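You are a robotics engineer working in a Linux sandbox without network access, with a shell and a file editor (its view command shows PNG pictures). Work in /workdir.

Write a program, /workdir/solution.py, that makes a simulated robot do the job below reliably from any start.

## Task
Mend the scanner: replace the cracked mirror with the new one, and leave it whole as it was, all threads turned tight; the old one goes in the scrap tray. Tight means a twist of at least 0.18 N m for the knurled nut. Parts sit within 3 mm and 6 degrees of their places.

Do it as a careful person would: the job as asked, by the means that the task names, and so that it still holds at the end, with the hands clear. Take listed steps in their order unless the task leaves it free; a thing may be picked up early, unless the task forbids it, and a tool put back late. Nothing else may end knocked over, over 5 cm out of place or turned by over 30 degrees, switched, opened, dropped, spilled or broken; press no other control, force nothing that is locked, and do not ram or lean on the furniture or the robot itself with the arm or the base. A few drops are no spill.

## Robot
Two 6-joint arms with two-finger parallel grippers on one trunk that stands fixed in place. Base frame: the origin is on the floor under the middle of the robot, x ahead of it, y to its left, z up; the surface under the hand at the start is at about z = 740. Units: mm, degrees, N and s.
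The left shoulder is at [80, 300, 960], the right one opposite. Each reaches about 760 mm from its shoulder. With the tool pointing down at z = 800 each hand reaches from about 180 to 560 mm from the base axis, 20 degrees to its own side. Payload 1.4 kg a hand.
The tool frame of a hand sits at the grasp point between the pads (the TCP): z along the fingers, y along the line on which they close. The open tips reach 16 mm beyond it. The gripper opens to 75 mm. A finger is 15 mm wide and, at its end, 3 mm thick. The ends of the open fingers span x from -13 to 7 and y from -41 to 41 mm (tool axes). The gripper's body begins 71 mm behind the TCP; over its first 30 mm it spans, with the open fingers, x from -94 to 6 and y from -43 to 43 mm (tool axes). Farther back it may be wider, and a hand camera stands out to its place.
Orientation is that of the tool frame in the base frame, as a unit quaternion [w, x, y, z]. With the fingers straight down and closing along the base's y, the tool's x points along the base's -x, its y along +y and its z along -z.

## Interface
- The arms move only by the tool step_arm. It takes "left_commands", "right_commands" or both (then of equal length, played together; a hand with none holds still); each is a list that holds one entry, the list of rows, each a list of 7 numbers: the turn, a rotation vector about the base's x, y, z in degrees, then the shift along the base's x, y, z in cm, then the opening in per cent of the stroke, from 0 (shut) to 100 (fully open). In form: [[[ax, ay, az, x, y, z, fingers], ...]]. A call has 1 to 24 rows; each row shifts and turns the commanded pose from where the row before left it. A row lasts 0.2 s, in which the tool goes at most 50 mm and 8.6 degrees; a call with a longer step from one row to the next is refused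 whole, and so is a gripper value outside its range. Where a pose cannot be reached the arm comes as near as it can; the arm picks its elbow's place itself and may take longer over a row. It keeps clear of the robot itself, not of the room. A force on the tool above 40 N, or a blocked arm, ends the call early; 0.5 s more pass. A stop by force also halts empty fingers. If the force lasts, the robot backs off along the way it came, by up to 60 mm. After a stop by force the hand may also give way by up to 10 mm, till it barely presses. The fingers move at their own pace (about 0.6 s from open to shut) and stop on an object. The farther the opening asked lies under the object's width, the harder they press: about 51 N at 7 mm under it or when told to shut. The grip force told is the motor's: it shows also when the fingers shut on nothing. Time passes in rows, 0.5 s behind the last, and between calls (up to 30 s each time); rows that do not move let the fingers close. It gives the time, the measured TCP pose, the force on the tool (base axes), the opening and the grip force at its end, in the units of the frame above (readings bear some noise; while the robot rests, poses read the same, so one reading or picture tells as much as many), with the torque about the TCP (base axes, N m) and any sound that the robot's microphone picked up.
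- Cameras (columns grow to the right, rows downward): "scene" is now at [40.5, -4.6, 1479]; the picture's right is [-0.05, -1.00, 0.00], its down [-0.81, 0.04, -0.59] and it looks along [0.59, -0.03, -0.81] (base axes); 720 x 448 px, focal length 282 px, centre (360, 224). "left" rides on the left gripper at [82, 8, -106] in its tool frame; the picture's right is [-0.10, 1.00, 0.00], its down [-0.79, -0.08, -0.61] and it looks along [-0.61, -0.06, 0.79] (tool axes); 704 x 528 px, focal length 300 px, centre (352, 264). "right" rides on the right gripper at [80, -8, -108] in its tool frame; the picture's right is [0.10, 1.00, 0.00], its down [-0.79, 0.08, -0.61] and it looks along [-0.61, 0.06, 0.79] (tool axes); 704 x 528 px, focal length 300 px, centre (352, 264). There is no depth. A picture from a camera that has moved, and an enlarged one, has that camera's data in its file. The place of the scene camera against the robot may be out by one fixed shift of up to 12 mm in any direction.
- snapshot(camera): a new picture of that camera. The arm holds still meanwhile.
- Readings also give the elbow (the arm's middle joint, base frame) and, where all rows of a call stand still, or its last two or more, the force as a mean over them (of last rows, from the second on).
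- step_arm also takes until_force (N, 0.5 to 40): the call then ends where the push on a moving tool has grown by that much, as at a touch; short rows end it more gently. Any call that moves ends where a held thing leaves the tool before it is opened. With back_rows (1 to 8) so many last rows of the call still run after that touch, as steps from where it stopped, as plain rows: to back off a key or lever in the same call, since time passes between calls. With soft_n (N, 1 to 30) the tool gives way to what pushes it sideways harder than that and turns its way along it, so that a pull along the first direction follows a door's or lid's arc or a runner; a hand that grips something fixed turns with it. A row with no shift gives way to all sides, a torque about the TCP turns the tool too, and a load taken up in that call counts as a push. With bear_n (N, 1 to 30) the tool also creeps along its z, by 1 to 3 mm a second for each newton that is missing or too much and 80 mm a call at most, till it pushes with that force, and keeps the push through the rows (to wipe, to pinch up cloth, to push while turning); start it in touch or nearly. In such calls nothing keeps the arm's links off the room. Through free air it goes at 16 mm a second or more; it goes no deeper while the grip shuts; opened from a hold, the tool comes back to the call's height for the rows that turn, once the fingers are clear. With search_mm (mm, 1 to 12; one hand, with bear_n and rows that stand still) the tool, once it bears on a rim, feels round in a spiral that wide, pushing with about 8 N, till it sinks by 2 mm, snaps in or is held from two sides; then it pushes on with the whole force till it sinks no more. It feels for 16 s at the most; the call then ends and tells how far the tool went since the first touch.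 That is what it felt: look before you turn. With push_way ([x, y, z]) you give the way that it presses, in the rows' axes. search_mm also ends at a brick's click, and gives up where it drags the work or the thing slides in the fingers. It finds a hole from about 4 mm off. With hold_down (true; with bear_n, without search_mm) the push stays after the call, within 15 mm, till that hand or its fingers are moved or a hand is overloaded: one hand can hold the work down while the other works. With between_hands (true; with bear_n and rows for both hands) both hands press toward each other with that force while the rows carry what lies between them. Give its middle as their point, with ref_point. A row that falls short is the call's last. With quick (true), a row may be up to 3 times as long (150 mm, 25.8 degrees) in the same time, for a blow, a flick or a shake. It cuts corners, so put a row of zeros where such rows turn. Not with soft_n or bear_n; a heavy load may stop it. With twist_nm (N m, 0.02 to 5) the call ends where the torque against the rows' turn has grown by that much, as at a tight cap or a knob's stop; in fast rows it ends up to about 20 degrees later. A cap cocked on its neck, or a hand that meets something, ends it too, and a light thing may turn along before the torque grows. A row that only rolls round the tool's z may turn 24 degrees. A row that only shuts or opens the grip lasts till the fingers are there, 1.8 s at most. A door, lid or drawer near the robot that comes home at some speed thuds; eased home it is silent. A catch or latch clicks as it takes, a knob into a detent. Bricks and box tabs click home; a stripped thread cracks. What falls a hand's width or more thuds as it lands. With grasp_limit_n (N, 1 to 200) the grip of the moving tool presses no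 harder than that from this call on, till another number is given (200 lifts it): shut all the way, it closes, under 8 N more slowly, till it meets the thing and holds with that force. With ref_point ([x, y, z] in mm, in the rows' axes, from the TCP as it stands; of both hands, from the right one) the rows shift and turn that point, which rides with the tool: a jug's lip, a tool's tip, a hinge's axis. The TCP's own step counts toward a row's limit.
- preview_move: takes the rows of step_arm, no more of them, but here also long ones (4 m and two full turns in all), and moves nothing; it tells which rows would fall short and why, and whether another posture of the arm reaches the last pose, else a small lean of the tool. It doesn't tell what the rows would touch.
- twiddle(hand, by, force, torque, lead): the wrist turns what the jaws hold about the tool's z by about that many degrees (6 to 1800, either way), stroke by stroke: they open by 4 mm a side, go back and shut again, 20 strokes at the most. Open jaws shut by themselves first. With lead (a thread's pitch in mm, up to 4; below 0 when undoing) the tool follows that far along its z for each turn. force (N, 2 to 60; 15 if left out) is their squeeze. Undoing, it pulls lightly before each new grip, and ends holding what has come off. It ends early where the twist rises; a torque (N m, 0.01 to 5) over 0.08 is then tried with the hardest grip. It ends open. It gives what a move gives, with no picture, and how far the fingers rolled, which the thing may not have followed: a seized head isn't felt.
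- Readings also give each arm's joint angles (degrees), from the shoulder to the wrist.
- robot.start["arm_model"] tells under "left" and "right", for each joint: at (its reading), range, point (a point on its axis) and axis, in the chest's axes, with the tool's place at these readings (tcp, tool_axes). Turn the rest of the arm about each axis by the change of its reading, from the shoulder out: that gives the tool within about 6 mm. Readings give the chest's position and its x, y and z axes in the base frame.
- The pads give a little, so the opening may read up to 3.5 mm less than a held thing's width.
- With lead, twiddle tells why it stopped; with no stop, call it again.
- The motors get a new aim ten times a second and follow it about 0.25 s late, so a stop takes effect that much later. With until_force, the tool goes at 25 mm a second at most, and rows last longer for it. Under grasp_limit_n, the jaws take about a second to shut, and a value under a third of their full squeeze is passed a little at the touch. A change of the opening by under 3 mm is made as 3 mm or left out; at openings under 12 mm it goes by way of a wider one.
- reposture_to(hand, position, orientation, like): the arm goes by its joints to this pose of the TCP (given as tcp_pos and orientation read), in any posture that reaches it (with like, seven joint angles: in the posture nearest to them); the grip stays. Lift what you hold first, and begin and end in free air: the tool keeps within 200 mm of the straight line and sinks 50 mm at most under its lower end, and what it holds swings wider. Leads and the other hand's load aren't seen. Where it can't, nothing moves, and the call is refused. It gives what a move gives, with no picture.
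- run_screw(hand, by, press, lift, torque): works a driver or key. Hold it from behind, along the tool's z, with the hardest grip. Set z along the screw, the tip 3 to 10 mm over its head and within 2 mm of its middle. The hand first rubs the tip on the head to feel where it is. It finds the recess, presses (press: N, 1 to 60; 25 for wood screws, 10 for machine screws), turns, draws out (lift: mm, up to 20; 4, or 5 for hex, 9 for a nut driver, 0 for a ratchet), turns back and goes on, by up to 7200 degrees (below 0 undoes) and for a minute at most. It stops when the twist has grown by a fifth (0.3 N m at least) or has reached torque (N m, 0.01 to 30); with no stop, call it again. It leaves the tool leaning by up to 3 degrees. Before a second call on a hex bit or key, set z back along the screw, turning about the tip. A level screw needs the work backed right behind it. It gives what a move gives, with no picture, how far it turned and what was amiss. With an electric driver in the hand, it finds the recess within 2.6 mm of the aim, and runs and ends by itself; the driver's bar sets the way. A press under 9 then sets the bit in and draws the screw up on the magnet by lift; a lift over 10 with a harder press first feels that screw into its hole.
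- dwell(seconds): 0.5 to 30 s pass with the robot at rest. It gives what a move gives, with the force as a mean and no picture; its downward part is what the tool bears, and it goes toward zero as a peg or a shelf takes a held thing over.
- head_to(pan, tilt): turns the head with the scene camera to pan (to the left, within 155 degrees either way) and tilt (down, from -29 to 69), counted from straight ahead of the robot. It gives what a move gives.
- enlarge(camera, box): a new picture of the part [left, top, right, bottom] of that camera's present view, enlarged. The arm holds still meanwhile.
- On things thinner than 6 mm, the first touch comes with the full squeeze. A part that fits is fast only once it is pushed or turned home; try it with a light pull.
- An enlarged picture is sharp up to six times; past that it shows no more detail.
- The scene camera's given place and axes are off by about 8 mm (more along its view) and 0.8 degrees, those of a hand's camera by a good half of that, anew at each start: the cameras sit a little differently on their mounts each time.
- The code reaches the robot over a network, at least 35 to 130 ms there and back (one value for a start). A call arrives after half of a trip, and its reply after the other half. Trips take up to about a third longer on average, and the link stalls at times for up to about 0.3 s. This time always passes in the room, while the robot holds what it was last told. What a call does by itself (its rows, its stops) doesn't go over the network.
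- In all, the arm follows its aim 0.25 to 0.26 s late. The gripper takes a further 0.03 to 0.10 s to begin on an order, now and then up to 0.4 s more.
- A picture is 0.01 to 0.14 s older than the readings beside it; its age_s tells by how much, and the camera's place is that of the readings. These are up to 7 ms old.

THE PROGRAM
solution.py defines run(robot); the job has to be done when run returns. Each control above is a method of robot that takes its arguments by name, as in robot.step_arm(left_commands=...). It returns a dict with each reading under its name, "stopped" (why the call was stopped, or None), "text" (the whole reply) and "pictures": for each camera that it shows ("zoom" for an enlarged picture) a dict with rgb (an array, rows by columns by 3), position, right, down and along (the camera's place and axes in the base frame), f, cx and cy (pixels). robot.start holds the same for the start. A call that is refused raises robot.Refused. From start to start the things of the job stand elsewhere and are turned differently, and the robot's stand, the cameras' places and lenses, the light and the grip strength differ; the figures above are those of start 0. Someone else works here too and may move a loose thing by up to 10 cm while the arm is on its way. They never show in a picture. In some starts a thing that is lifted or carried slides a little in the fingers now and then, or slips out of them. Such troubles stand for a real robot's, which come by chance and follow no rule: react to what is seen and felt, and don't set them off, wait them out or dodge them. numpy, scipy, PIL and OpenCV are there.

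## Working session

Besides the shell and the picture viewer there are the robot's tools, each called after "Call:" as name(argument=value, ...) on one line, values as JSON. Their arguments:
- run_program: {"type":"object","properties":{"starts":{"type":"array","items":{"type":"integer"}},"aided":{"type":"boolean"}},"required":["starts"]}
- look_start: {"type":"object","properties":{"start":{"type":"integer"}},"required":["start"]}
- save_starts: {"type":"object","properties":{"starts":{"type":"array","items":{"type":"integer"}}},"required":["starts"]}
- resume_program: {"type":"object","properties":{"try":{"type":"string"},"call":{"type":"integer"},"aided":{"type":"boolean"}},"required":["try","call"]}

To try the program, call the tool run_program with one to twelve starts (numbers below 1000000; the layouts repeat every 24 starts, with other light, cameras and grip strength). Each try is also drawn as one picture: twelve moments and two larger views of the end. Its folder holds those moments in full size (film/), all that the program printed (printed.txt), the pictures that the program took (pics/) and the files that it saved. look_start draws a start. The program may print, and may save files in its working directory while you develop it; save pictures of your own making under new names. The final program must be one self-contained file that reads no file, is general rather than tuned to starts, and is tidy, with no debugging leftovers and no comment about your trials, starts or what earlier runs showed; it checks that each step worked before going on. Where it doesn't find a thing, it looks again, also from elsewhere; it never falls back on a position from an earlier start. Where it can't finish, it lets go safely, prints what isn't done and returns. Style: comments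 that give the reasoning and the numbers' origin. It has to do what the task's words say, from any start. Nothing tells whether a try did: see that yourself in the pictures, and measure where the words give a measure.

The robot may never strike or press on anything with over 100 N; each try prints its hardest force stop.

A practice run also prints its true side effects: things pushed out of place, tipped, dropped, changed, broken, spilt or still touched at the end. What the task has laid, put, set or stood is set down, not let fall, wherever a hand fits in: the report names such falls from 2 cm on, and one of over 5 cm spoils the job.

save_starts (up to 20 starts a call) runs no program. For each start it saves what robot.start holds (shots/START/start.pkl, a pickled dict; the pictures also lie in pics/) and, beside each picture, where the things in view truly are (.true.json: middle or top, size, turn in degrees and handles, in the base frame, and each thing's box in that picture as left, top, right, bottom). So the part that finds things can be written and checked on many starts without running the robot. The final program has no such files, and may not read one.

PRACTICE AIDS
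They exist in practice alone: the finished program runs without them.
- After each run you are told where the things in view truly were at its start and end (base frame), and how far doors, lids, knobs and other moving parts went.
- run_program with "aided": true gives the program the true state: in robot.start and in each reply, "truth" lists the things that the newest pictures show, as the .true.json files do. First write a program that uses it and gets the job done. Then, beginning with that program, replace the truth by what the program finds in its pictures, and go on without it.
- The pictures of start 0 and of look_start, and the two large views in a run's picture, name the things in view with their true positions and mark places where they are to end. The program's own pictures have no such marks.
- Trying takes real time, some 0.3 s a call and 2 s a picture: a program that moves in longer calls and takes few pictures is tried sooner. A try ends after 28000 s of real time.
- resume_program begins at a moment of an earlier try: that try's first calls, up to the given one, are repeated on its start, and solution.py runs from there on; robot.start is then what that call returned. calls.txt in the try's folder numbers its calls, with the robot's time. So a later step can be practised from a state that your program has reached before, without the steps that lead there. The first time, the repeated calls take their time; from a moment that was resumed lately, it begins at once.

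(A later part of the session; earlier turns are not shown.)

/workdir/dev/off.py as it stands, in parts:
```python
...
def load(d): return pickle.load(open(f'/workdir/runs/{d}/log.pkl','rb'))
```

```bash
cd /workdir && cat src/30_vision.py src/40_arm.py
```

```text
# ---------------------------------------------------------------- fitting shapes to pictures

class Picture:
    def __init__(self, data):
        self.rgb = cv2.GaussianBlur(np.asarray(data["rgb"], np.float32), (0, 0), 0.9)
        self.f, self.centre = data["f"], np.array([data["cx"], data["cy"]]) - 0.5
        u, _, vt = np.linalg.svd(np.c_[data["right"], data["down"], data["along"]])
        self.told = pose(data["position"], u @ vt)   # the camera's pose as the robot tells it
        self.size = np.array(self.rgb.shape[1::-1])

    def project(self, points):
        return self.f * points[..., :2] / np.maximum(points[..., 2:], 1) + self.centre

    def rays(self, pixels):
        return np.c_[(pixels - self.centre) / self.f, np.ones(len(pixels))]

    def inside(self, pixels, rim=4):
        return ((pixels > rim) & (pixels < self.size - 1 - rim)).all(-1)

    def colours(self, pixels, image=None):
        """Colours at a two-dimensional array of pixels."""
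        pixels = pixels.astype(np.float32)
        return cv2.remap(self.rgb if image is None else image, pixels[..., 0], pixels[..., 1],
                         cv2.INTER_LINEAR, borderMode=cv2.BORDER_REPLICATE)

    def edges(self, pixels, normals, contrast, reach):
        """How far along each normal the edge lies, and its strength. 'contrast' is the unit colour
        difference expected from outside to inside, or NaN where any will do."""
        s = np.arange(-reach - 1.5, reach + 1.6, 0.5)
        line = pixels[:, None] + normals[:, None] * s[:, None]
        along = normals[:, None, ::-1] * [1.5, -1.5]
        profile = sum(self.colours(line + k * along) for k in (-1, 0, 1)) / 3
        step, s = profile[:, :-2] - profile[:, 2:], s[2:-2]
        signed = np.maximum(np.einsum("ijk,ik->ij", step, np.nan_to_num(contrast)), 0)
        score = np.where(np.isnan(contrast[:, :1]), norm(step, axis=2), signed)
        before, here, after = score[:, :-2], score[:, 1:-1], score[:, 2:]
        peak = (here >= before) & (here > after)
        at = np.arange(len(pixels)), np.argmax(np.sqrt(here) * peak * np.exp(-0.5 * (s / reach) ** 2), 1)
        a, b, c = before[at], here[at], after[at]
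        return s[at[1]] + 0.25 * np.clip((a - c) / np.minimum(a - 2 * b + c, -1e-6), -1, 1), b * peak[at]


def first_hit(scene, rays):
    """Index of the first solid on each ray from the camera, or -1. scene: (solid, pose) pairs."""
    nearest, index = np.full(len(rays), np.inf), np.full(len(rays), -1)
    units = rays / norm(rays, axis=1, keepdims=True)
    for i, (solid, T) in enumerate(scene):
        near = np.flatnonzero(norm(np.cross(units, apply(T, solid.middle)), axis=1) < solid.radius)
        normals = solid.planes[:, :3] @ T[:3, :3].T
        slope = rays[near] @ normals.T
        t = (normals @ T[:3, 3] - solid.planes[:, 3]) / np.where(slope == 0, 1e-9, slope)
        enter, leave = np.where(slope < 0, t, -np.inf).max(1), np.where(slope >= 0, t, np.inf).min(1)
        hit = (enter < leave) & (enter > 0) & (enter < nearest[near])
        nearest[near[hit]], index[near[hit]] = enter[hit], i
    return index


def outline(picture, solid, T, spacing=6):
    """Points on a solid's outline (camera frame) and their outward normals in the picture."""
    points = apply(T, solid.points)
    pixels = picture.project(points)
    a = cv2.convexHull(pixels.astype(np.float32), returnPoints=False)[:, 0]
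    b = np.roll(a, -1)
    side = pixels[b] - pixels[a]
    length = np.maximum(norm(side, axis=1), 1e-9)
    run = np.r_[0, np.cumsum(length)]
    count = int(np.clip(run[-1] / spacing, 16, 400))
    s = (np.arange(count) + 0.5) * run[-1] / count
    k = np.searchsorted(run, s) - 1
    w = ((s - run[k]) / length[k])[:, None]
    return points[a[k]] * (1 - w) + points[b[k]] * w, side[k, ::-1] * [1, -1] / length[k, None]


def visible_edges(picture, model, T, others):
    """The points of a model's outline that nothing hides: points, normals, expected contrast."""
    scene = [(solid, T) for solid in model] + list(others)
    traces = [(i, *outline(picture, solid, T)) for i, solid in enumerate(model) if solid.traced]
    own = np.concatenate([np.full(len(points), i) for i, points, _ in traces])
    points, normals = (np.vstack([trace[k] for trace in traces]) for k in (1, 2))
    pixels = picture.project(points)
    within = first_hit(scene, picture.rays(pixels - 1.5 * normals))
    beyond = first_hit(scene, picture.rays(pixels + 1.5 * normals))
    colours = np.array([solid.colour for solid, _ in scene] + [TEAL], float)
    trusted = np.array([solid.traced for solid, _ in scene] + [True])
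    contrast = colours[own] - colours[beyond]
    size = norm(contrast, axis=1)
    keep = picture.inside(pixels) & (within == own) & (beyond != own) & trusted[beyond] & ~(size < 15)
    return points[keep], normals[keep], contrast[keep] / size[keep, None]


class Fit:
    """A pose in the camera's frame, with the count and share of outline points that bear it out
    and the information that they hold about a nudge of it."""

    def __init__(self, T, count=0, share=0.0, information=np.zeros((6, 6))):
        self.T, self.count, self.share, self.information = T, count, share, information


def fit(picture, edges_at, T, spread, reaches=(14, 10, 6, 4, 3, 3), expected=None):
    """Move pose T till the outline edges_at(T) lies on the picture's edges. 'spread' tells how far
    it may lie from the expected pose, in its own axes."""
    expected = T if expected is None else expected
    prior = np.diag(1 / np.square(np.array(spread, float)))
    for reach in reaches:
        points, normals, contrast = edges_at(T)
        if len(points) < 8:
            return Fit(T)
        offset, strength = picture.edges(picture.project(points), normals, contrast, reach)
        slope = np.c_[normals, -(normals * points[:, :2]).sum(1) / points[:, 2]] * (picture.f / points[:, 2:])
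        slope = slope @ T[:3, :3]
        J = np.c_[slope, np.radians(np.cross(apply(inv(T), points), slope))]
        pull, x = prior @ gap(np.eye(4), inv(expected) @ T), np.zeros(6)
        # Tukey weights, tightened step by step; neighbouring points err alike, hence the half.
        for limit in np.geomspace(reach * 1.2, max(reach * 0.45, 1.5), 6):
            weight = 0.5 * np.clip(strength / 6, 0, 1) * np.clip(1 - ((offset - J @ x) / limit) ** 2, 0, 1) ** 2
            information = (J.T * weight) @ J
            x = np.linalg.solve(information + prior, (J.T * weight) @ offset - pull)
        T = T @ nudge(x)
    good = (abs(offset - J @ x) < 1.5) & (strength > 2.5)
    return Fit(T, int(good.sum()), good.mean(), information)


def best_shifts(picture, edges, shifts, count=1):
    """The shifts (camera frame) that lay an outline on the most edges, the best first."""
    points, normals, contrast = (part[::max(1, len(edges[0]) // 120)] for part in edges)
    if len(points) < 8:
        return np.zeros((1, 3))
    image = cv2.GaussianBlur(picture.rgb, (0, 0), 1.5)
    scores = []
    for chunk in np.array_split(shifts, 1 + len(shifts) // 4000):
        pixels = picture.project(points + chunk[:, None])
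        step = picture.colours(pixels - 3 * normals, image) - picture.colours(pixels + 3 * normals, image)
        signed = np.einsum("ijk,jk->ij", step, np.nan_to_num(contrast))
        score = np.where(np.isnan(contrast[:, 0]), norm(step, axis=2), signed)
        scores.append(np.tanh(score / 25).mean(1))
    scores, found = np.concatenate(scores), []
    for _ in range(count):
        found.append(shifts[scores.argmax()])
        scores[norm(shifts - found[-1], axis=1) < 5] = -1
    return np.array(found)


def grid(*axes):
    """All combinations of values from -half to half in steps, for (half, step) pairs."""
    values = [np.arange(-(half // step), half // step + 1) * step for half, step in axes]
    return np.stack(np.meshgrid(*values, indexing="ij"), -1).reshape(-1, len(axes))


def finger_edges(picture, T, width):
    """The outline of both fingers, dark against anything, for a tool pose T in the camera's frame."""
    points, tangents = [], []
    for side in (1, -1):
        corners = (FINGER + [0, width / 2, 0]) * [1, side, 1]
        for a, b, n in zip(corners, corners[1:], (24, 6, 3, 10, 14)):
            points.append(a + (b - a) * np.linspace(0.2, 0.8, n)[:, None])
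            tangents.append(np.tile((b - a) * side / 100, (n, 1)))
    points, tangents = np.vstack(points), np.vstack(tangents)
    pixels = picture.project(apply(T, points))
    along = picture.project(apply(T, points + tangents)) - pixels
    normals = along[:, ::-1] * [1, -1] / norm(along, axis=1, keepdims=True)
    keep = picture.inside(pixels)
    return apply(T, points)[keep], normals[keep], np.full((keep.sum(), 3), -3 ** -0.5)


def body_edges(picture, model, T, others):
    """As visible_edges, without the foot of a side that is seen at under 22 degrees: such a side
    mirrors the table, and its outline vanishes."""
    points, normals, contrast = visible_edges(picture, model, T, others)
    local = apply(inv(T), points)
    to_camera = inv(T)[:3, 3] - local
    facing = to_camera[:, :2] * np.sign(local[:, :2]) * (abs(local[:, :2]) > (63.5, 38.5))
    keep = (local[:, 2] > -5) | (facing.max(1) > np.sin(np.radians(22)) * norm(to_camera, axis=1))
    return points[keep], normals[keep], contrast[keep]


# ---------------------------------------------------------------- the arms

# Link sizes, from robot.start["arm_model"]: shoulder offset, upper arm, forearm, wrist link.
SHOULDER, UPPER, FORE, LINK = 20.0, 264.0, 252.2, 74.0
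ELBOW_ZERO = 13.75                     # the elbow's reading when the arm is straight
WRIST = np.array([-44.0, 0.0, -166.3])  # where the last two axes meet, in the tool frame


def posture(base, T):
    """Joint angles (swing, shoulder, elbow, pitch, side, roll) for a tool pose, and the joints'
    points and axes. Beyond reach the elbow comes out straight."""
    wrist = apply(T, WRIST)
    swing = np.arctan2(wrist[1] - base[1], wrist[0] - base[0])
    up, out = np.array([0, 0, 1.0]), np.array([np.cos(swing), np.sin(swing), 0])
    across, z = np.array([-out[1], out[0], 0]), T[:3, 2]

    def way(angle):
        return out * np.sin(angle) + up * np.cos(angle)

    pitch = np.arctan2(z @ out, z[2]) % (2 * np.pi)
    shoulder, knuckle = base + SHOULDER * out, wrist - LINK * way(pitch)
    span = knuckle - shoulder
    bend = np.arccos(np.clip((span @ span - UPPER ** 2 - FORE ** 2) / (2 * UPPER * FORE), -1, 1))
    rise = np.arctan2(span @ out, span[2]) - np.arctan2(FORE * np.sin(bend), UPPER + FORE * np.cos(bend))
    roll = np.arctan2(-way(pitch + np.pi / 2) @ T[:3, 1], way(pitch + np.pi / 2) @ T[:3, 0])
    angles = np.degrees([swing, rise, bend, pitch - rise - bend, np.arcsin(z @ across), roll])
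    angles += [0, 0, ELBOW_ZERO, -ELBOW_ZERO, 0, 0]
    points = np.array([base, shoulder, shoulder + UPPER * way(rise), knuckle, wrist, wrist])
    return angles, points, np.array([up, across, across, across, way(pitch - np.pi / 2), z])


def joint_room(angles):
    """Degrees to the nearest joint limit (arm_model's ranges). The elbow stays 14 degrees short
    of straight, where the arm could no longer correct along its length."""
    _, rise, elbow, pitch, side, roll = angles
    return min(118 - rise, 88 + rise, elbow - ELBOW_ZERO - 14, 165 - elbow, 88 - abs(pitch),
               80 - abs(side), 118 - abs(roll))


class Survey:
    """A Kalman filter for where the hands truly are. Its state is the scanner's x, y and yaw and,
    for each arm: six joint offsets, a shift of its base and of its tool, the sag of three joints
    with reach, and a slack (backlash) that fades as the hand travels."""
    ARM_SPREAD = np.r_[0.5, 1.0, 1.2, 3.5, 2.5, 1.5, [12.0] * 3, 0.5, 0.3, 1.0, 0.4, 0.4, 0.3]
    SLACK = np.r_[[0.6] * 3, [0.15] * 3]

    def __init__(self):
        spread = np.r_[self.ARM_SPREAD, self.SLACK]
        self.x = np.zeros(3 + 2 * len(spread))
        self.P = np.diag(np.r_[30, 30, 10, spread, spread] ** 2)
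        self.block = {"left": np.arange(3, 24), "right": np.arange(24, 45)}
        self.seen_from = {}

    def body(self, x=None):
        x = self.x if x is None else x
        return upright(x[0], x[1], DECK, x[2])

    def loosen_body(self, mm, degrees):
        self.P[:3, :3] += np.diag([mm, mm, degrees]) ** 2

    def kept_slack(self, side, reading):
        step = gap(self.seen_from.get(side, reading), reading)
        return np.exp(-norm(step[:3]) / 120 - norm(step[3:]) / 60)

    def true_pose(self, arm, reading, x=None):
        e = (self.x if x is None else x)[self.block[arm.side]]
        _, points, axes = posture(arm.base, reading)
        offsets = e[:6].copy()
        offsets[1:4] += e[12:15] * norm((points[4] - points[1:4])[:, :2], axis=1) / (400, 250, 70)
        turns = Rotation.from_rotvec(np.radians(axes * offsets[:, None])).as_matrix()
        T = pose(e[6:9])
        for point, R in zip(points, turns):
            T = T @ pose(point - R @ point, R)
        return moved(T @ reading @ pose(e[9:12]), e[15:] * self.kept_slack(arm.side, reading))

    def update(self, arm, reading, found):
        """Take in a fit of the body in that arm's camera."""
        slack, kept = self.block[arm.side][15:], self.kept_slack(arm.side, reading)
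        self.x[slack] *= kept
        self.P[slack] *= kept
        self.P[:, slack] *= kept
        self.P[slack, slack] += self.SLACK ** 2 * max(1 - kept ** 2, 0.3)
        self.seen_from[arm.side] = reading

        def miss(x):
            seen = inv(self.true_pose(arm, reading, x) @ arm.mount) @ self.body(x)
            return gap(np.eye(4), inv(found.T) @ seen)

        noise = np.linalg.inv(found.information + 1e-4 * np.eye(6)) * 2 + np.diag([0.1] * 3 + [0.08] * 3) ** 2
        x, H = self.x.copy(), np.zeros((6, len(self.x)))
        for _ in range(2):
            here = miss(x)
            for i in np.r_[0:3, self.block[arm.side]]:
                H[:, i] = (miss(x + 0.01 * np.eye(len(x))[i]) - here) / 0.01
            innovation = -here - H @ (self.x - x)
            S = H @ self.P @ H.T + noise
            if innovation @ np.linalg.solve(S, innovation) > 25:   # far beyond chance: it has been moved
                self.loosen_body(norm(innovation[:3]) + 1, norm(innovation[3:]) + 0.5)
                S = H @ self.P @ H.T + noise
            gain = self.P @ H.T @ np.linalg.inv(S)
            x = self.x + gain @ innovation
        self.x, self.P = x, self.P - gain @ S @ gain.T


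class Arm:
    """One arm, moved by true poses of its tool."""

    def __init__(self, robot, side, survey):
        self.robot, self.side, self.survey = robot, side, survey
        self.sign = 1 if side == "left" else -1
        shoulder = robot.start["arm_model"][side]["point"]
        self.base = np.array(robot.start["chest position"]) + [shoulder[0][0], shoulder[0][1], shoulder[1][2]]
        # The camera's nominal place in the tool frame (task description) and its turn as first told.
        self.take(robot.start)
        told = Picture(robot.start["pictures"][side]).told
        self.nominal = pose((80, 8 * self.sign, -108), (inv(self.reading) @ told)[:3, :3])
        self.mount, self.calibrated = self.nominal, False
        self.opening = self.width

    def take(self, reply):
        w, x, y, z = reply[self.side + "_orientation"]
        self.reading = pose(reply[self.side + "_tcp_pos"], Rotation.from_quat([x, y, z, w]).as_matrix())
        self.width = reply[self.side + "_gripper_width"]
        self.force = np.array(reply.get(self.side + "_mean force", reply[self.side + "_wrist_force"]))
        self.torque = np.array(reply[self.side + "_ft_torque"])
        self.reply = reply
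        return reply

    @property
    def tool(self):
        return self.survey.true_pose(self, self.reading)

    def reading_for(self, T, rounds=3):
        reading = T
        for _ in range(rounds):
            reading = reading @ inv(self.survey.true_pose(self, reading)) @ T
        return reading

    def play(self, steps, openings=None, **options):
        """Send steps (shift, turn) of the commanded pose, 24 a call; stop with the first call that stops."""
        openings = [self.opening] * len(steps) if openings is None else openings
        rows = [[*map(float, step[3:]), *map(float, step[:3] / 10), float(np.clip(mm / 0.75, 0, 100))]
                for step, mm in zip(steps, openings)]
        self.opening = openings[-1]
        for i in range(0, len(rows), 24):
            reply = self.take(self.robot.step_arm(**{self.side + "_commands": [rows[i:i + 24]]}, **options))
            if reply["stopped"] or "out of reach" in reply["text"]:
                return False
        return True

    def steps_along(self, poses, mm=30, degrees=7):
        """Steps from the present reading through true poses, none longer than mm or degrees."""
        steps, here, last = [], self.tool, self.reading
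        for goal in poses:
            way = gap(here, goal)
            n = int(np.ceil(max(norm(way[:3]) / mm, norm(way[3:]) / degrees, 1e-6)))
            for k in range(1, n + 1):
                reading = self.reading_for(moved(here, way * k / n))
                steps.append(gap(last, reading))
                last = reading
            here = goal
        return steps

    def move(self, *poses, mm=30, degrees=7, **options):
        return self.play(self.steps_along(poses, mm, degrees), **options)

    def settle(self, T, within=0.5, tries=6):
        """Friction leaves the tool a millimetre or two off its command: correct that by the readings."""
        for _ in range(tries):
            miss = gap(self.reading, self.reading_for(T))
            if norm(miss[:2]) < within and abs(miss[2]) < 1.5 * within and norm(miss[3:]) < within:
                return True
            self.play([miss * 0.4, miss * 0.4, np.zeros(6)]) if max(norm(miss[:3]) / 40, norm(miss[3:]) / 7) < 1 \
                else self.move(T)
        return False

    def grip(self, mm, newtons=200):
        self.play([np.zeros(6)], [mm], grasp_limit_n=newtons)

    def picture(self, points=None):
        """A hand picture, enlarged round these points (tool frame) if given. Its camera's pose is
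        also the freshest and finest reading of the tool."""
        if points is None:
            picture = Picture(self.robot.snapshot(camera=self.side)["pictures"][self.side])
        else:
            lens = self.robot.start["pictures"][self.side]
            picture = Picture(self.robot.enlarge(camera=self.side, box=frame(lens, apply(inv(self.mount), points)))
                              ["pictures"]["zoom"])
        self.reading = picture.told @ inv(self.nominal)
        return picture

    def calibrate(self):
        """Find how the camera truly sits on its mount, from the outline of the open fingers."""
        picture = self.picture(box((8, -30), (-50, 50), (22, -30)))
        expected = inv(self.nominal)

        def edges_at(T):
            return finger_edges(picture, T, self.width)

        shift = best_shifts(picture, edges_at(expected), grid((12, 0.8), (12, 0.8), (12, 2)))[0]
        found = fit(picture, edges_at, pose(shift) @ expected, [4] * 3 + [0.3] * 3, (6, 4, 3, 3), expected)
        if found.share > 0.7:
            self.mount, self.calibrated = inv(found.T), True
        return found


def frame(lens, points, rim=12):
    """The box of a camera's plain picture that holds these points (camera frame)."""
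    size = np.array(lens["rgb"].shape[1::-1])
    pixels = lens["f"] * points[:, :2] / np.maximum(points[:, 2:], 20) + [lens["cx"], lens["cy"]]
    low, high = np.clip(pixels.min(0) - rim, 0, size), np.clip(pixels.max(0) + rim, 0, size)
    half = size / 2 * np.clip(((high - low) / size).max(), 0.25, 1)
    middle = np.clip((low + high) / 2, half, size - half)
    return [int(round(v)) for v in np.r_[middle - half, middle + half]]
```

```bash
cd /workdir && cat dev/dbg.py dev/off.py dev/mont.py dev/e6.py; ls runs shots shots/0 shots/0/pics; cat shots/0/pics/000_scene.true.json | head -80
```

```text
import pickle, time
np.set_printoptions(precision=2, suppress=True, linewidth=200)
LOG=[]
def truth(reply,name): return [t for t in reply.get('truth',[]) if t['name']==name]
def keep(tag,arm,picture,**kw):
    LOG.append(dict(tag=tag,side=arm.side,rgb=picture.raw,f=picture.f,centre=picture.centre,told=picture.told,mount=arm.mount,tool=arm.tool,width=arm.width,body=arm.survey.body(),**kw))
def dump(): pickle.dump(LOG,open('log.pkl','wb'))
_pi=Picture.__init__
def _init(self,d): _pi(self,d); self.raw=np.asarray(d['rgb'])
Picture.__init__=_init
def look_body(arm,extra=(),wide=False,tag='body',ret=False):
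    S=arm.survey; B=S.body()
    pic=arm.picture(apply(inv(arm.tool)@B,box((-75,75),(-50,50),(-46,80)))*1.0 if not wide else apply(inv(arm.tool)@B,box((-95,95),(-70,70),(-56,90))))
    T=inv(arm.tool@arm.mount)@B
    model=BODY+list(extra); others=[(s,inv(arm.mount)) for s in hand_solids(arm.width,2.0)]
    ed=lambda T: body_edges(pic,model,T,others)
    if wide:
        sh=best_shifts(pic,ed(T),grid((30,1.2),(30,1.2),(10,5)),3); fs=[fit(pic,ed,pose(s)@T,[20]*3+[6]*3,(20,14,10,6,4,3,3)) for s in sh]; f=max(fs,key=lambda f:f.count)
    else: f=fit(pic,ed,T,[5]*3+[2]*3,(10,6,4,3,3))
    inn=gap(np.eye(4),inv(T)@f.T)
    if f.share>0.6: S.update(arm,arm.reading,f)
    print('  body',f.count,round(f.share,2),'innov',inn,'body',S.x[:3]); keep(tag,arm,pic,T=f.T)
    return pic
def placed(model,T): return [Solid(apply(T,s.points),s.colour,s.traced) for s in model]
def show(a,tag=''):
    T=a.tool; b=inv(a.survey.body())@T
    print(tag,'t',a.reply['t'],'inbody',b[:3,3],'yaw %.1f lean %.1f'%(yaw_of(T),lean_of(T)),'F',a.force,'T',a.torque,'w',a.width,a.reply[a.side+'_grasp_force'],a.reply['stopped'])
def extra_text(r):
    skip=('left_','right_','t:','chest','head pan','right joints','left joints')
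    return ' | '.join(l for l in r['text'].split('\n') if not l.startswith(skip))
def begin(robot,side='right',lean=20):
    S=Survey(); a=Arm(robot,side,S); other=Arm(robot,'left' if side=='right' else 'right',S)
    other.move(tool_pose([280,other.sign*380,990],0,0))
    t=truth(robot.start,'scanner body')[0]; S.x[:3]=[*t['centre'][:2],t['yaw']]
    c=np.array(t['centre']); az=np.degrees(np.arctan2(*(c-a.base)[1::-1]))
    full=placed(HEAD,pose((0,0,52)))+placed(NUT,pose((52,0,60)))+placed(NUT,pose((-52,0,60)))+placed(WINDOW,pose((0,0,.1)))
    for k,(dy,l) in enumerate(((0,lean),(45,lean-10),(-45,lean-10))):
        T=tool_pose([c[0],c[1],880],az+dy,l)@pose((0,0,-50)); a.move(T)
        if k==0: f=a.calibrate(); print('calib',f.share,gap(a.nominal,a.mount))
        look_body(a,full,wide=k<2)
    return S,a,az,full
import sys,glob,pickle,time
for f in sorted(glob.glob('/workdir/src/*.py')): exec(compile(open(f).read(),f,'exec'))
sys.path.insert(0,'/workdir/dev')
from mont import mont
np.set_printoptions(precision=2, suppress=True, linewidth=200)
def placed(model,T): return [Solid(apply(T,s.points),s.colour,s.traced) for s in model]
def topic(l):
    T=l['told']; p=Picture(dict(rgb=l['rgb'],f=l['f'],cx=l['centre'][0]+.5,cy=l['centre'][1]+.5,right=T[:3,0],down=T[:3,1],along=T[:3,2],position=T[:3,3])); p.raw=l['rgb']; return p
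def draw(pic,edges,gain=1.4,im=None):
    if im is None: im=np.ascontiguousarray((255*(pic.raw/255.)**(1/gain)).astype('uint8'))
    pts,n,c=edges
    if len(pts)==0: return im
    uv=pic.project(pts); off,st=pic.edges(uv,n,c,3)
    for u,g in zip(uv,(abs(off)<1.5)&(st>2.5)): cv2.circle(im,tuple(np.round(u*16).astype(int)),18,(0,255,0) if g else (255,0,0),-1,cv2.LINE_AA,4)
    return im
def load(d): return pickle.load(open(f'/workdir/runs/{d}/log.pkl','rb'))
import sys, numpy as np
from PIL import Image, ImageDraw
def mont(files,cols,scale=1.0,gain=1.5,out='/tmp/a.png'):
    ims=[Image.open(f).convert('RGB') if isinstance(f,str) else Image.fromarray(f) for f in files]
    W=int(max(i.size[0] for i in ims)*scale); H=int(max(i.size[1] for i in ims)*scale)
    rows=(len(ims)+cols-1)//cols
    o=Image.new('RGB',(cols*W,rows*H))
    for k,i in enumerate(ims):
        i=i.resize((int(i.size[0]*scale),int(i.size[1]*scale)),Image.LANCZOS)
        i=Image.fromarray((255*np.clip(np.array(i)/255.,0,1)**(1/gain)).astype('uint8'))
        if isinstance(files[k],str): ImageDraw.Draw(i).text((3,3),files[k].split('/')[-1],fill=(255,255,0))
        o.paste(i,((k%cols)*W,(k//cols)*H))
    o.save(out)
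if __name__=='__main__':
    mont(sys.argv[3:],int(sys.argv[1]),float(sys.argv[2]))
def nuts(r): return [(t['centre'],t['yaw'],t['tilt']) for t in truth(r,'knurled nut')][1:]+[(t['centre'][:2],t['yaw']) for t in truth(r,'scanner body')]
def run(robot):
    t0=time.time()
    lean=15
    S,a,az,full=begin(robot,'right',20)
    n=apply(S.body(),[52,0,60]); az=np.degrees(np.arctan2(*(n-a.base)[1::-1]))
    def G(yaw,dz=0):
        n=apply(S.body(),[52,0,60]); T=tool_pose(n,az+yaw,lean); low=apply(T,FINGER)[:,2].min()
        return raised(T,n[2]+2.5-low+dz)
    def extras(h): return placed(HEAD,pose((0,0,52)))+placed(NUT,pose((52,0,60+h)))+placed(NUT,pose((-52,0,60)))+placed(WINDOW,pose((0,0,.1)))
    a.grip(42); A=90; h=0
    a.move(G(-A,40)); look_body(a,full)
    a.move(G(-A,12),mm=10); a.settle(G(-A,12)); look_body(a,full); show(a,'over')
    a.move(G(-A),mm=4); a.settle(G(-A)); show(a,'at')
    for k in range(31):
        deg=8.2 if k<2 or k>20 else 16.4
        ys=np.linspace(-A,A,int(round(2*A/deg))+1)
        st=a.steps_along([G(y,h+(y+A)/360) for y in ys[1:]],60,25)
        if deg<9: a.play([np.zeros(6)]*2+st,[22.5]*(2+len(st)))
        else: a.play([np.zeros(6)]*2+st,[22.5]*(2+len(st)),quick=True)
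        h+=2*A/360
        e=gap(G(A,h),a.tool); print(k,'end',e,'F',a.force,'T',a.torque[2],a.width,a.reply['right_grasp_force'],a.reply['stopped'],a.reply['t'])
        st=a.steps_along([G(y,h) for y in np.linspace(A,-A,9)[1:]],80,25)
        a.play([np.zeros(6)]*2+st,[38]*(2+len(st)),quick=True); e=gap(G(-A,h),a.tool)
        if k%4==3 or k>20:
            look_body(a,extras(h)); print('  ',nuts(robot.snapshot(camera='right')),'real %.0f'%(time.time()-t0))
            if k>20: keep('nut',a,a.picture(box((-25,25),(-25,25),(-10,40))))
        a.settle(G(-A,h),0.8,3)
    dump()
runs:
002_start0
003_start0
004_start0
005_start10
005_start2
005_start26
005_start4
005_start5
005_start7
005_start8
005_start9
006_start9
007_start9
008_start9

shots:
0
1
10
11
2
3
4
5
6
7
8
9

shots/0:
pics
start.pkl

shots/0/pics:
000_left.json
000_left.png
000_left.true.json
000_right.json
000_right.png
000_right.true.json
000_scene.json
000_scene.png
000_scene.true.json
{"time_s": 0.0, "things": [{"name": "scanner body", "centre": [504.0, -289.0, 800.0], "size": [135.0, 85.0, 120.0], "yaw": -83.0, "tilt": 0, "foot_top_z": [740.0, 860.0], "box": [417, 207, 472, 249]}, {"name": "mirror", "centre": [650.0, -280.0, 764.0], "size": [39.0, 39.0, 48.0], "yaw": 129.0, "tilt": 0, "foot_top_z": [740.0, 788.0], "box": [423, 190, 437, 203]}, {"name": "light shield", "centre": [504.0, -289.0, 795.0], "size": [47.0, 47.0, 18.0], "yaw": -83.0, "tilt": 0, "foot_top_z": [786.0, 804.0], "box": [437, 222, 455, 233]}, {"name": "scanner window", "centre": [504.0, -289.0, 812.0], "size": [56.0, 56.0, 52.0], "yaw": -83.0, "tilt": 0, "foot_top_z": [786.0, 838.0], "box": [436, 222, 458, 233]}, {"name": "laser head", "centre": [504.0, -289.0, 854.0], "size": [127.0, 60.0, 32.0], "yaw": -83.0, "tilt": 0, "foot_top_z":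 [838.0, 870.0], "box": [428, 204, 472, 224]}, {"name": "knurled nut", "centre": [498.0, -238.0, 854.0], "size": [27.0, 27.0, 15.0], "yaw": -83.0, "tilt": 0, "foot_top_z": [846.0, 861.0], "box": [428, 209, 439, 219]}, {"name": "knurled nut", "centre": [510.0, -341.0, 854.0], "size": [27.0, 27.0, 15.0], "yaw": -83.0, "tilt": 0, "foot_top_z": [846.0, 861.0], "box": [464, 204, 475, 213]}, {"name": "cracked mirror", "centre": [504.0, -289.0, 810.0], "size": [39.0, 39.0, 48.0], "yaw": -83.0, "tilt": 0, "foot_top_z": [786.0, 834.0]}, {"name": "scan scrap", "top": [562.0, -99.0, 744.0], "size": [124.0, 104.0], "yaw": -106.0}, {"name": "scrap tray", "centre": [562.0, -99.0, 755.0], "size": [130.0, 110.0, 30.0], "yaw": -106.0, "tilt": 0, "foot_top_z": [740.0, 770.0], "box": [355, 201, 402, 239]}]}
```

View /workdir/start0/pics/000_scene.png

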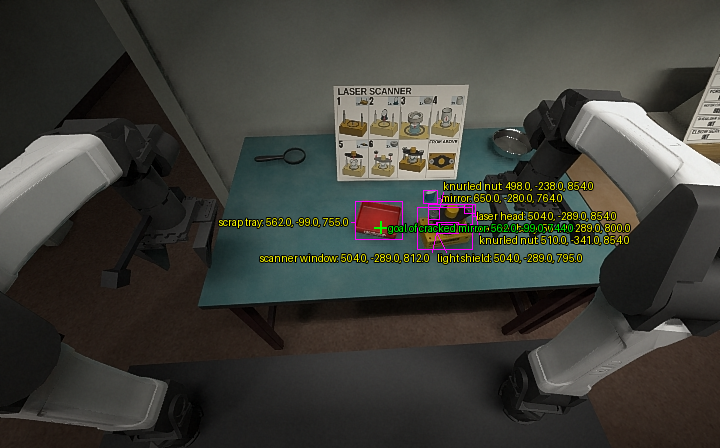

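```bash
cd /workdir && python3 dev/mont.py 3 0.75 shots/{0,1,2,3,4,5,6,7,8,9,10,11}/pics/000_scene.png; ls runs/005_start2 runs/005_start2/pics runs/008_start9; cat dev/e3.py dev/base0.py
```

```text
runs/005_start2:
calls.txt
film
film.png
log.pkl
pics
printed.txt
solution.py

runs/005_start2/pics:
000_left.json
000_left.png
000_right.json
000_right.png
000_scene.json
000_scene.png
005_zoom.json
005_zoom.png
007_zoom.json
007_zoom.png
010_zoom.json
010_zoom.png
012_zoom.json
012_zoom.png
015_zoom.json
015_zoom.png
017_zoom.json
017_zoom.png
020_zoom.json
020_zoom.png
022_zoom.json
022_zoom.png
025_zoom.json
025_zoom.png
027_zoom.json
027_zoom.png
030_zoom.json
030_zoom.png
032_zoom.json
032_zoom.png
035_zoom.json
035_zoom.png
037_zoom.json
037_zoom.png
040_zoom.json
040_zoom.png
043_zoom.json
043_zoom.png
046_zoom.json
046_zoom.png
049_zoom.json
049_zoom.png
051_zoom.json
051_zoom.png
053_zoom.json
053_zoom.png
059_zoom.json
059_zoom.png
062_zoom.json
062_zoom.png
064_zoom.json
064_zoom.png
066_zoom.json
066_zoom.png
069_zoom.json
069_zoom.png
071_zoom.json
071_zoom.png
075_zoom.json
075_zoom.png
077_zoom.json
077_zoom.png
079_zoom.json
079_zoom.png
082_zoom.json
082_zoom.png

runs/008_start9:
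calls.txt
film
film.png
log.pkl
pics
printed.txt
solution.py
def run(robot):
    c=np.array([t for t in robot.start['truth'] if t['name']=='scanner body'][0]['centre'])
    rng=np.random.default_rng(int(c[0]))
    arms={s:Arm(robot,s) for s in('left','right')}
    def path(a,p,R):
        w=Rot.from_matrix(R@a.cR.T).as_rotvec()
        return all(okq(ik(a.side,a.cp+(np.array(p)-a.cp)*t,Rot.from_rotvec(w*t).as_matrix()@a.cR),1) for t in np.linspace(0.1,1,10))
    def home(a):
        sg=1 if a.side=='left' else -1
        a.goto([280,sg*380,990],orient(0),g=100)
    home(arms['left'])
    for side in('right','left'):
        a=arms[side]; base=np.array([60,300 if side=='left' else -300]); az=np.degrees(np.arctan2(*(c[:2]-base)[::-1]))
        a.take(robot.dwell(seconds=0.5))
        n=0
        for tr in range(3000):
            if n>=(16 if side=='right' else 6): break
            yaw=az+rng.uniform(-100,100); lean=rng.choice([0,0,rng.uniform(0,35)]); R=Rv([0,0,az])@Rv([rng.uniform(-6,6),-lean,0])@Rv([0,0,yaw-az])@DOWN
            p=c+[rng.uniform(-130,70),rng.uniform(-100,100),rng.uniform(105,170)]
            b=R.T@(np.r_[c[:2],790]-p)-[80,0,-108]; u=b[1]/(b@[-.61,0,.79]); v=b@[-.79,0,-.61]/(b@[-.61,0,.79])
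            if abs(u)>0.35 or not -0.5<v<0.0: continue
            if not path(a,p,R) or abs(ik(side,p,R)[5]-ik(side,a.cp,a.cR)[5])>150: continue
            o=a.goto(p,R,still=2); n+=1
            if 'out of reach' in o['text']: print('short'); a.cp=a.p.copy(); a.cR=a.R.copy()
            a.zoom([132,50,572,380])
            if n==1: print(ik(side,a.p,a.R),a.q)
        a.goto([300,-150 if side=='right' else 100,920],orient(0))
        for g in (100,66,33,12):
            a.rel([0,0,0],g=g,still=5); a.take(robot.enlarge(camera=side,box=[206,180,498,399]),'fing')
        home(a)
    dump()
import numpy as np, pickle
from scipy.spatial.transform import Rotation as Rot
np.set_printoptions(precision=2, suppress=True, linewidth=200)
def quat2R(q): return Rot.from_quat([q[1],q[2],q[3],q[0]]).as_matrix()
def rv(R): return np.degrees(Rot.from_matrix(R).as_rotvec())
def Rv(v): return Rot.from_rotvec(np.radians(v)).as_matrix()
DOWN=np.diag([-1.,1,-1])
def orient(yaw,lean=0): return Rv([0,0,yaw])@Rv([0,-lean,0])@DOWN
LOG=[]
class Arm:
    def __init__(s,robot,side):
        s.r=robot; s.side=side; s.take(robot.start); s.cp=s.p.copy(); s.cR=s.R.copy(); s.g=100*s.w/75
    def take(s,o,name='',kw=None):
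        if s.side+'_tcp_pos' in o: s.o=o; s.p=np.array(o[s.side+'_tcp_pos']); s.R=quat2R(o[s.side+'_orientation']); s.q=np.array(o[s.side+'_joint angles']); s.w=o[s.side+'_gripper_width']; s.F=np.array(o[s.side+'_wrist_force']); s.T=np.array(o[s.side+'_ft_torque'])
        LOG.append(dict(name=name,kw=kw,side=s.side,cp=getattr(s,'cp',s.p).copy(),cR=getattr(s,'cR',s.R).copy(),o={k:v for k,v in o.items() if k!='pictures'},p=s.p.copy(),R=s.R.copy(),q=s.q.copy(),w=s.w,pics=o.get('pictures',{})))
        return o
    def rel(s,dp,dr=(0,0,0),g=None,n=None,step=30,still=0,**kw):
        dp=np.array(dp,float); dr=np.array(dr,float)
        if g is not None: s.g=g
        n=n or max(1,int(np.ceil(max(np.linalg.norm(dp)/step,np.linalg.norm(dr)/7))))
        rows=[list(dr/n)+list(dp/n/10)+[s.g]]*n+[[0]*6+[s.g]]*still
        s.cp=s.cp+dp; s.cR=Rv(dr)@s.cR
        while rows:
            o=s.take(s.r.step_arm(**{s.side+'_commands':[[list(map(float,r)) for r in rows[:24]]]},**kw),'step',kw); rows=rows[24:]
        return o
    def goto(s,p,R,**kw): return s.rel(np.array(p)-s.cp,rv(R@s.cR.T),**kw)
    def show(s,tag=''):
        print(tag,'t',s.o['t'],'p',s.p,'p-cmd',s.p-s.cp,'rot-cmd',rv(s.R@s.cR.T),'q',s.q,'F',s.F,'T',s.T,'w',s.w,s.o['stopped'],list(s.o.get('pictures',{})))
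    def snap(s): return s.take(s.r.snapshot(camera=s.side),'snap')
    def zoom(s,box): return s.take(s.r.enlarge(camera=s.side,box=box),'zoom',box)
def dump(): pickle.dump(LOG,open('log.pkl','wb'))
def ik(side,p,R):
    W=np.array(p)+R@[-44,0,-166.3]-[60,300 if side=='left' else -300,960]
    a=np.arctan2(W[1],W[0]); Rz=Rv([0,0,np.degrees(a)]); M=Rz.T@R; z=M[:,2]
    pitch=np.arctan2(z[0],z[2])%(2*np.pi); q6=np.degrees(np.arcsin(z[1]))
    r=np.hypot(W[0],W[1])-20-74*np.sin(pitch); h=W[2]-74*np.cos(pitch); d=np.hypot(r,h)
    c=(d*d-264**2-252.2**2)/(2*264*252.2)
    if abs(c)>1: return None
    b=np.arccos(c); q2=np.arctan2(r,h)-np.arctan2(252.2*np.sin(b),264+252.2*np.cos(b))
    q2,b,pitch=np.degrees([q2,b,pitch]); q4=b+13.75; q5=pitch-q2-q4
    x0=Rv([0,pitch,0])@[1,0,0]; q7=np.degrees(np.arctan2(np.cross(x0,M[:,0])@z,x0@M[:,0]))
    return np.array([np.degrees(a),q2,q4,q5,q6,q7])
def okq(q,m=3): return q is not None and -85<q[1]<115 and 25<q[2]<170 and abs(q[3])<88-m and abs(q[5])<118-m
```

View /tmp/a.png

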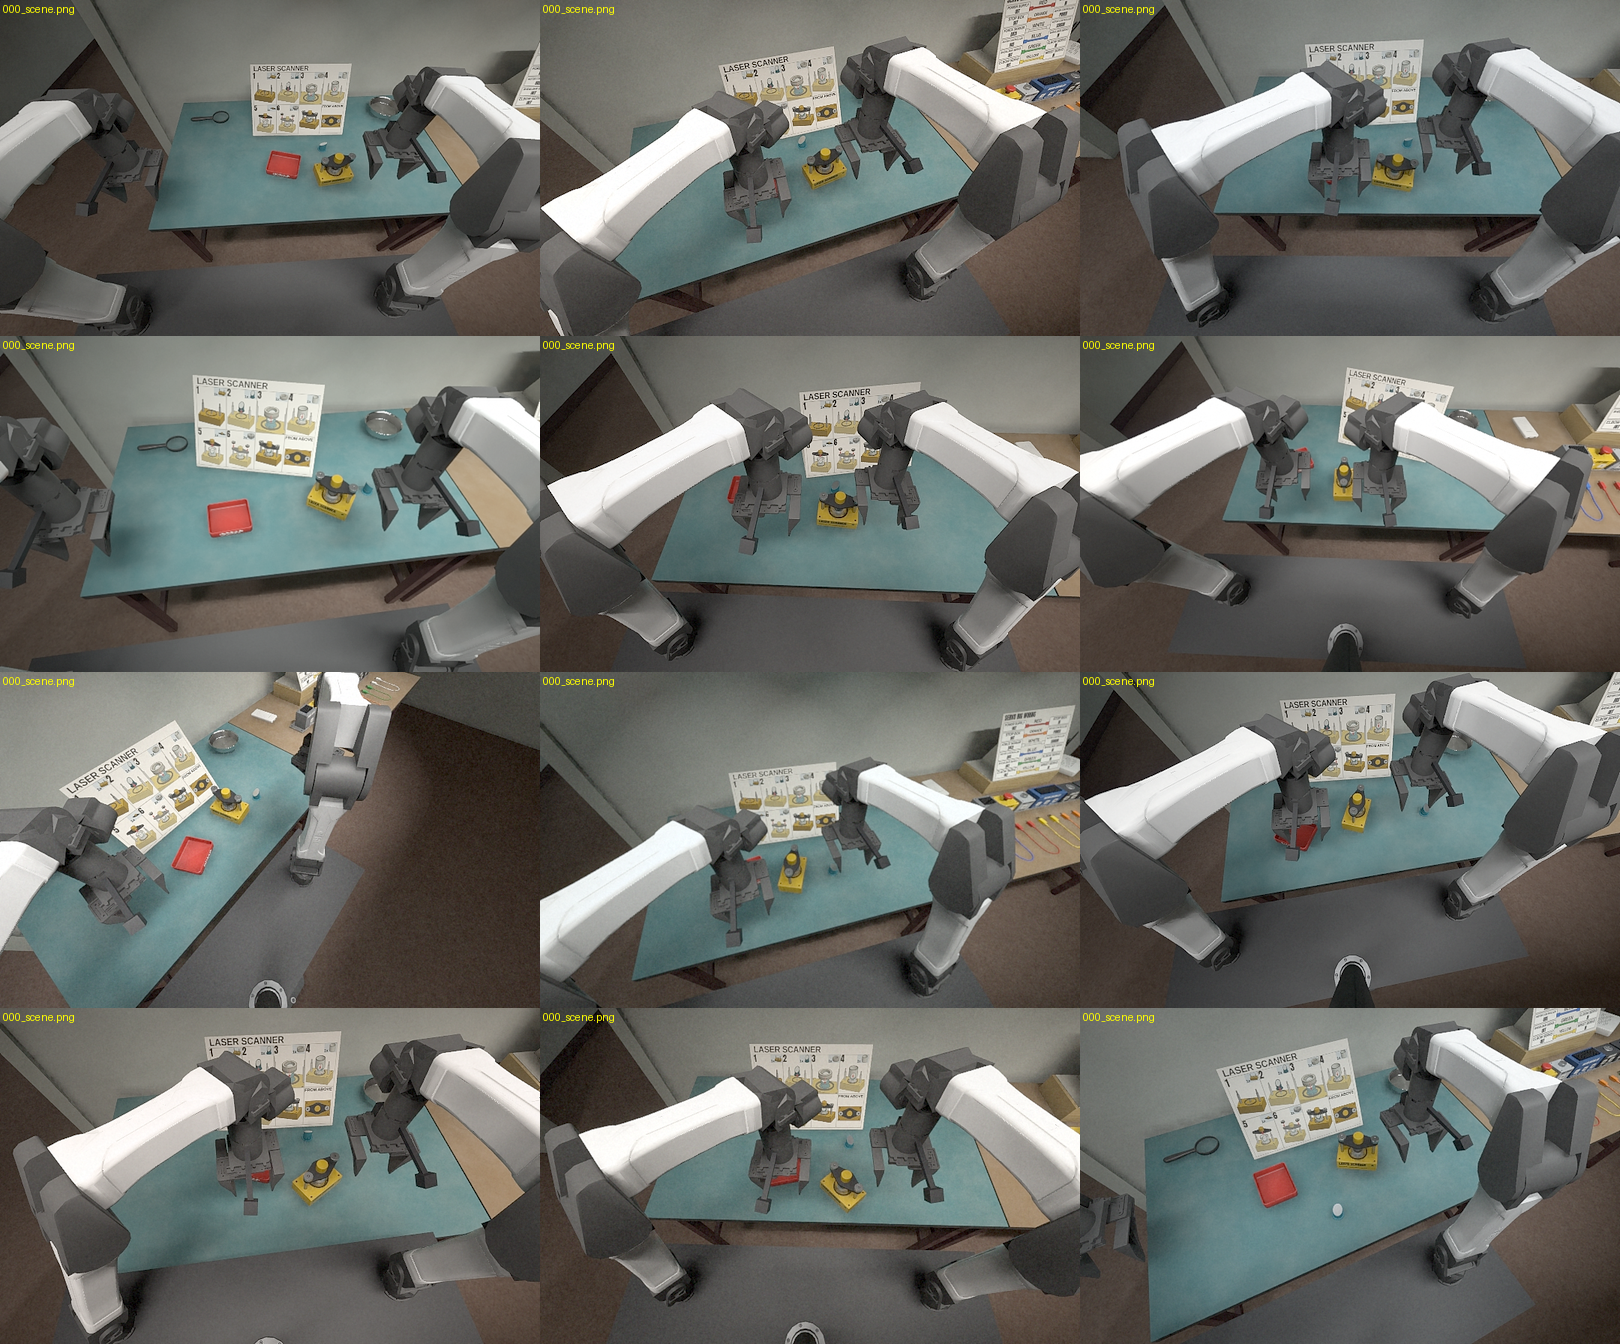

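```bash
cd /workdir && python3 - <<'E'
import json,glob,numpy as np,pickle
for k in range(12):
    d={}
    for f in glob.glob(f'shots/{k}/pics/*.true.json'):
        for t in json.load(open(f))['things']: d[t['name']]=t
    print(k,' | '.join(f"{n[:7]} {d[n]['centre'][:2]} {d[n]['yaw']}" for n in ('scanner body','mirror','scrap tray','leaflet','steel parts dish') if n in d), d.get('leaflet',{}).get('size'), set(d)-{'scanner body','mirror','scrap tray','leaflet','steel parts dish','light shield','scanner window','laser head','knurled nut','cracked mirror','scan scrap'})
s=pickle.load(open('shots/0/start.pkl','rb')); print(s.keys()); print(s['arm_model']['right'])
E
tail -5 runs/008_start9/calls.txt | cut -c1-200; tail -12 runs/008_start9/printed.txt | cut -c1-220
```

```text
0 scanner [504.0, -289.0] -83.0 | mirror [650.0, -280.0] 129.0 | scrap t [562.0, -99.0] -106.0 None set()
1 scanner [495.0, -231.0] -82.0 | mirror [653.0, -197.0] -175.0 | scrap t [526.0, -19.0] 65.0 None set()
2 scanner [450.0, -145.0] -102.0 | mirror [603.0, -217.0] 120.0 | scrap t [499.0, 52.0] -57.0 None set()
3 scanner [537.0, -282.0] -125.0 | mirror [576.0, -426.0] 16.0 | scrap t [511.0, 47.0] -86.0 None set()
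4 scanner [461.0, -65.0] -95.0 | mirror [575.0, -60.0] -149.0 | scrap t [552.0, 259.0] -91.0 None set()
5 scanner [487.0, 30.0] -178.0 | mirror [520.0, -178.0] 131.0 | scrap t [607.0, 251.0] -64.0 None set()
6 scanner [464.0, -395.0] -168.0 | mirror [430.0, -524.0] 161.0 | scrap t [429.0, -161.0] -65.0 None set()
7 scanner [488.0, -70.0] -22.0 | mirror [474.0, -222.0] -27.0 | scrap t [538.0, 96.0] -81.0 None set()
8 scanner [467.0, -108.0] -25.0 | mirror [439.0, -379.0] -60.0 | scrap t [427.0, 132.0] -120.0 None set()
9 scanner [382.0, -205.0] -58.0 | mirror [575.0, -216.0] 86.0 | scrap t [478.0, -16.0] -112.0 None set()
10 scanner [377.0, -111.0] -137.0 | mirror [583.0, -148.0] -54.0 | scrap t [458.0, 92.0] 104.0 None set()
11 scanner [506.0, -284.0] -119.0 | mirror [342.0, -141.0] -120.0 | scrap t [516.0, 6.0] 2.0 None set()
dict_keys(['stopped', 'text', 't', 'left_tcp_pos', 'left_orientation', 'left_wrist_force', 'left_ft_torque', 'left_gripper_width', 'left_grasp_force', 'left_joint angles', 'left_elbow', 'right_tcp_pos', 'right_orientation', 'right_wrist_force', 'right_ft_torque', 'right_gripper_width', 'right_grasp_force', 'right_joint angles', 'right_elbow', 'chest position', 'chest axes', 'head pan, tilt', 'pictures', 'arm_model'])
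{'at': [-7.55, 10.79, 0.0, 89.19, 79.89, 89.79, -7.8], 'range': [[-148.0, 173.0], [-88.0, 118.0], [0.0, 0.0], [2.0, 175.0], [-88.0, 88.0], [2.0, 178.0], [-118.0, 118.0]], 'point': [[60.0, -300.0, -40.9], [79.8, -302.6, 0.0], [79.8, -302.6, 0.0], [128.8, -309.1, 259.3], [378.3, -342.1, 276.0], [417.7, -347.4, 202.1], [378.6, -342.1, 166.7]], 'axis': [[0.0, 0.0, 1.0], [0.1313, 0.9913, 0.0], [0.0, 0.0, 0.0], [0.1313, 0.9913, 0.0], [0.1313, 0.9913, 0.0], [-0.9913, 0.1313, -0.0025], [0.0029, 0.0033, -1.0]], 'slides': [False, False, False, False, False, False, False], 'tcp': [335.0, -341.8, 35.6], 'tool_axes': [[-1.0, -0.0044, -0.0029], [-0.0044, 1.0, 0.0033], [0.0029, 0.0033, -1.0]]}
149 283.5 s snapshot
150 283.6 s enlarge
151 284.8 s step_arm
152 286.0 s step_arm
153 287.2 s step_arm
27 end [ 0.56 -0.38 -0.12 -0.51 -0.29 -0.37] F [-0.6  0.5  1.8] T -0.03 25.3 23.3 None 250.3
  body 255 0.79 innov [-0.21  0.17 -0.09  0.02 -0.02  0.12] body [ 389.79 -200.37  -57.95]
   [([410.0, -249.0, 860.0], -70.0, 0), ([382.0, -205.0], -58.0)] real 287
28 end [ 0.17 -0.41 -0.22 -0.29 -0.09  0.07] F [-0.2 -0.2 -0.3] T -0.04 25.3 23.8 None 261.6
  body 257 0.8 innov [ 0.07 -0.17  0.2   0.02  0.04 -0.17] body [ 389.77 -200.38  -57.95]
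   [([409.0, -249.0, 860.0], 110.0, 0), ([382.0, -205.0], -58.0)] real 303
29 end [ 0.03  1.46  1.07 -0.36 -0.08 -0.5 ] F [-0.6 -0.2 -0.6] T -0.04 25.3 23.5 None 270.5
  body 260 0.81 innov [ 0.25  0.06  0.03 -0.04  0.02 -0.08] body [ 389.77 -200.39  -57.95]
   [([410.0, -249.0, 860.0], -70.0, 0), ([382.0, -205.0], -58.0)] real 316
30 end [-0.05  1.04 -0.22 -0.13 -0.02 -0.24] F [-5.  -0.5  0.4] T -0.06 25.2 23.6 None 280.4
  body 257 0.81 innov [-0.51 -0.04 -0.1  -0.03  0.02  0.11] body [ 389.79 -200.38  -57.96]
   [([410.0, -249.0, 860.0], 111.0, 0), ([382.0, -205.0], -58.0)] real 332
```

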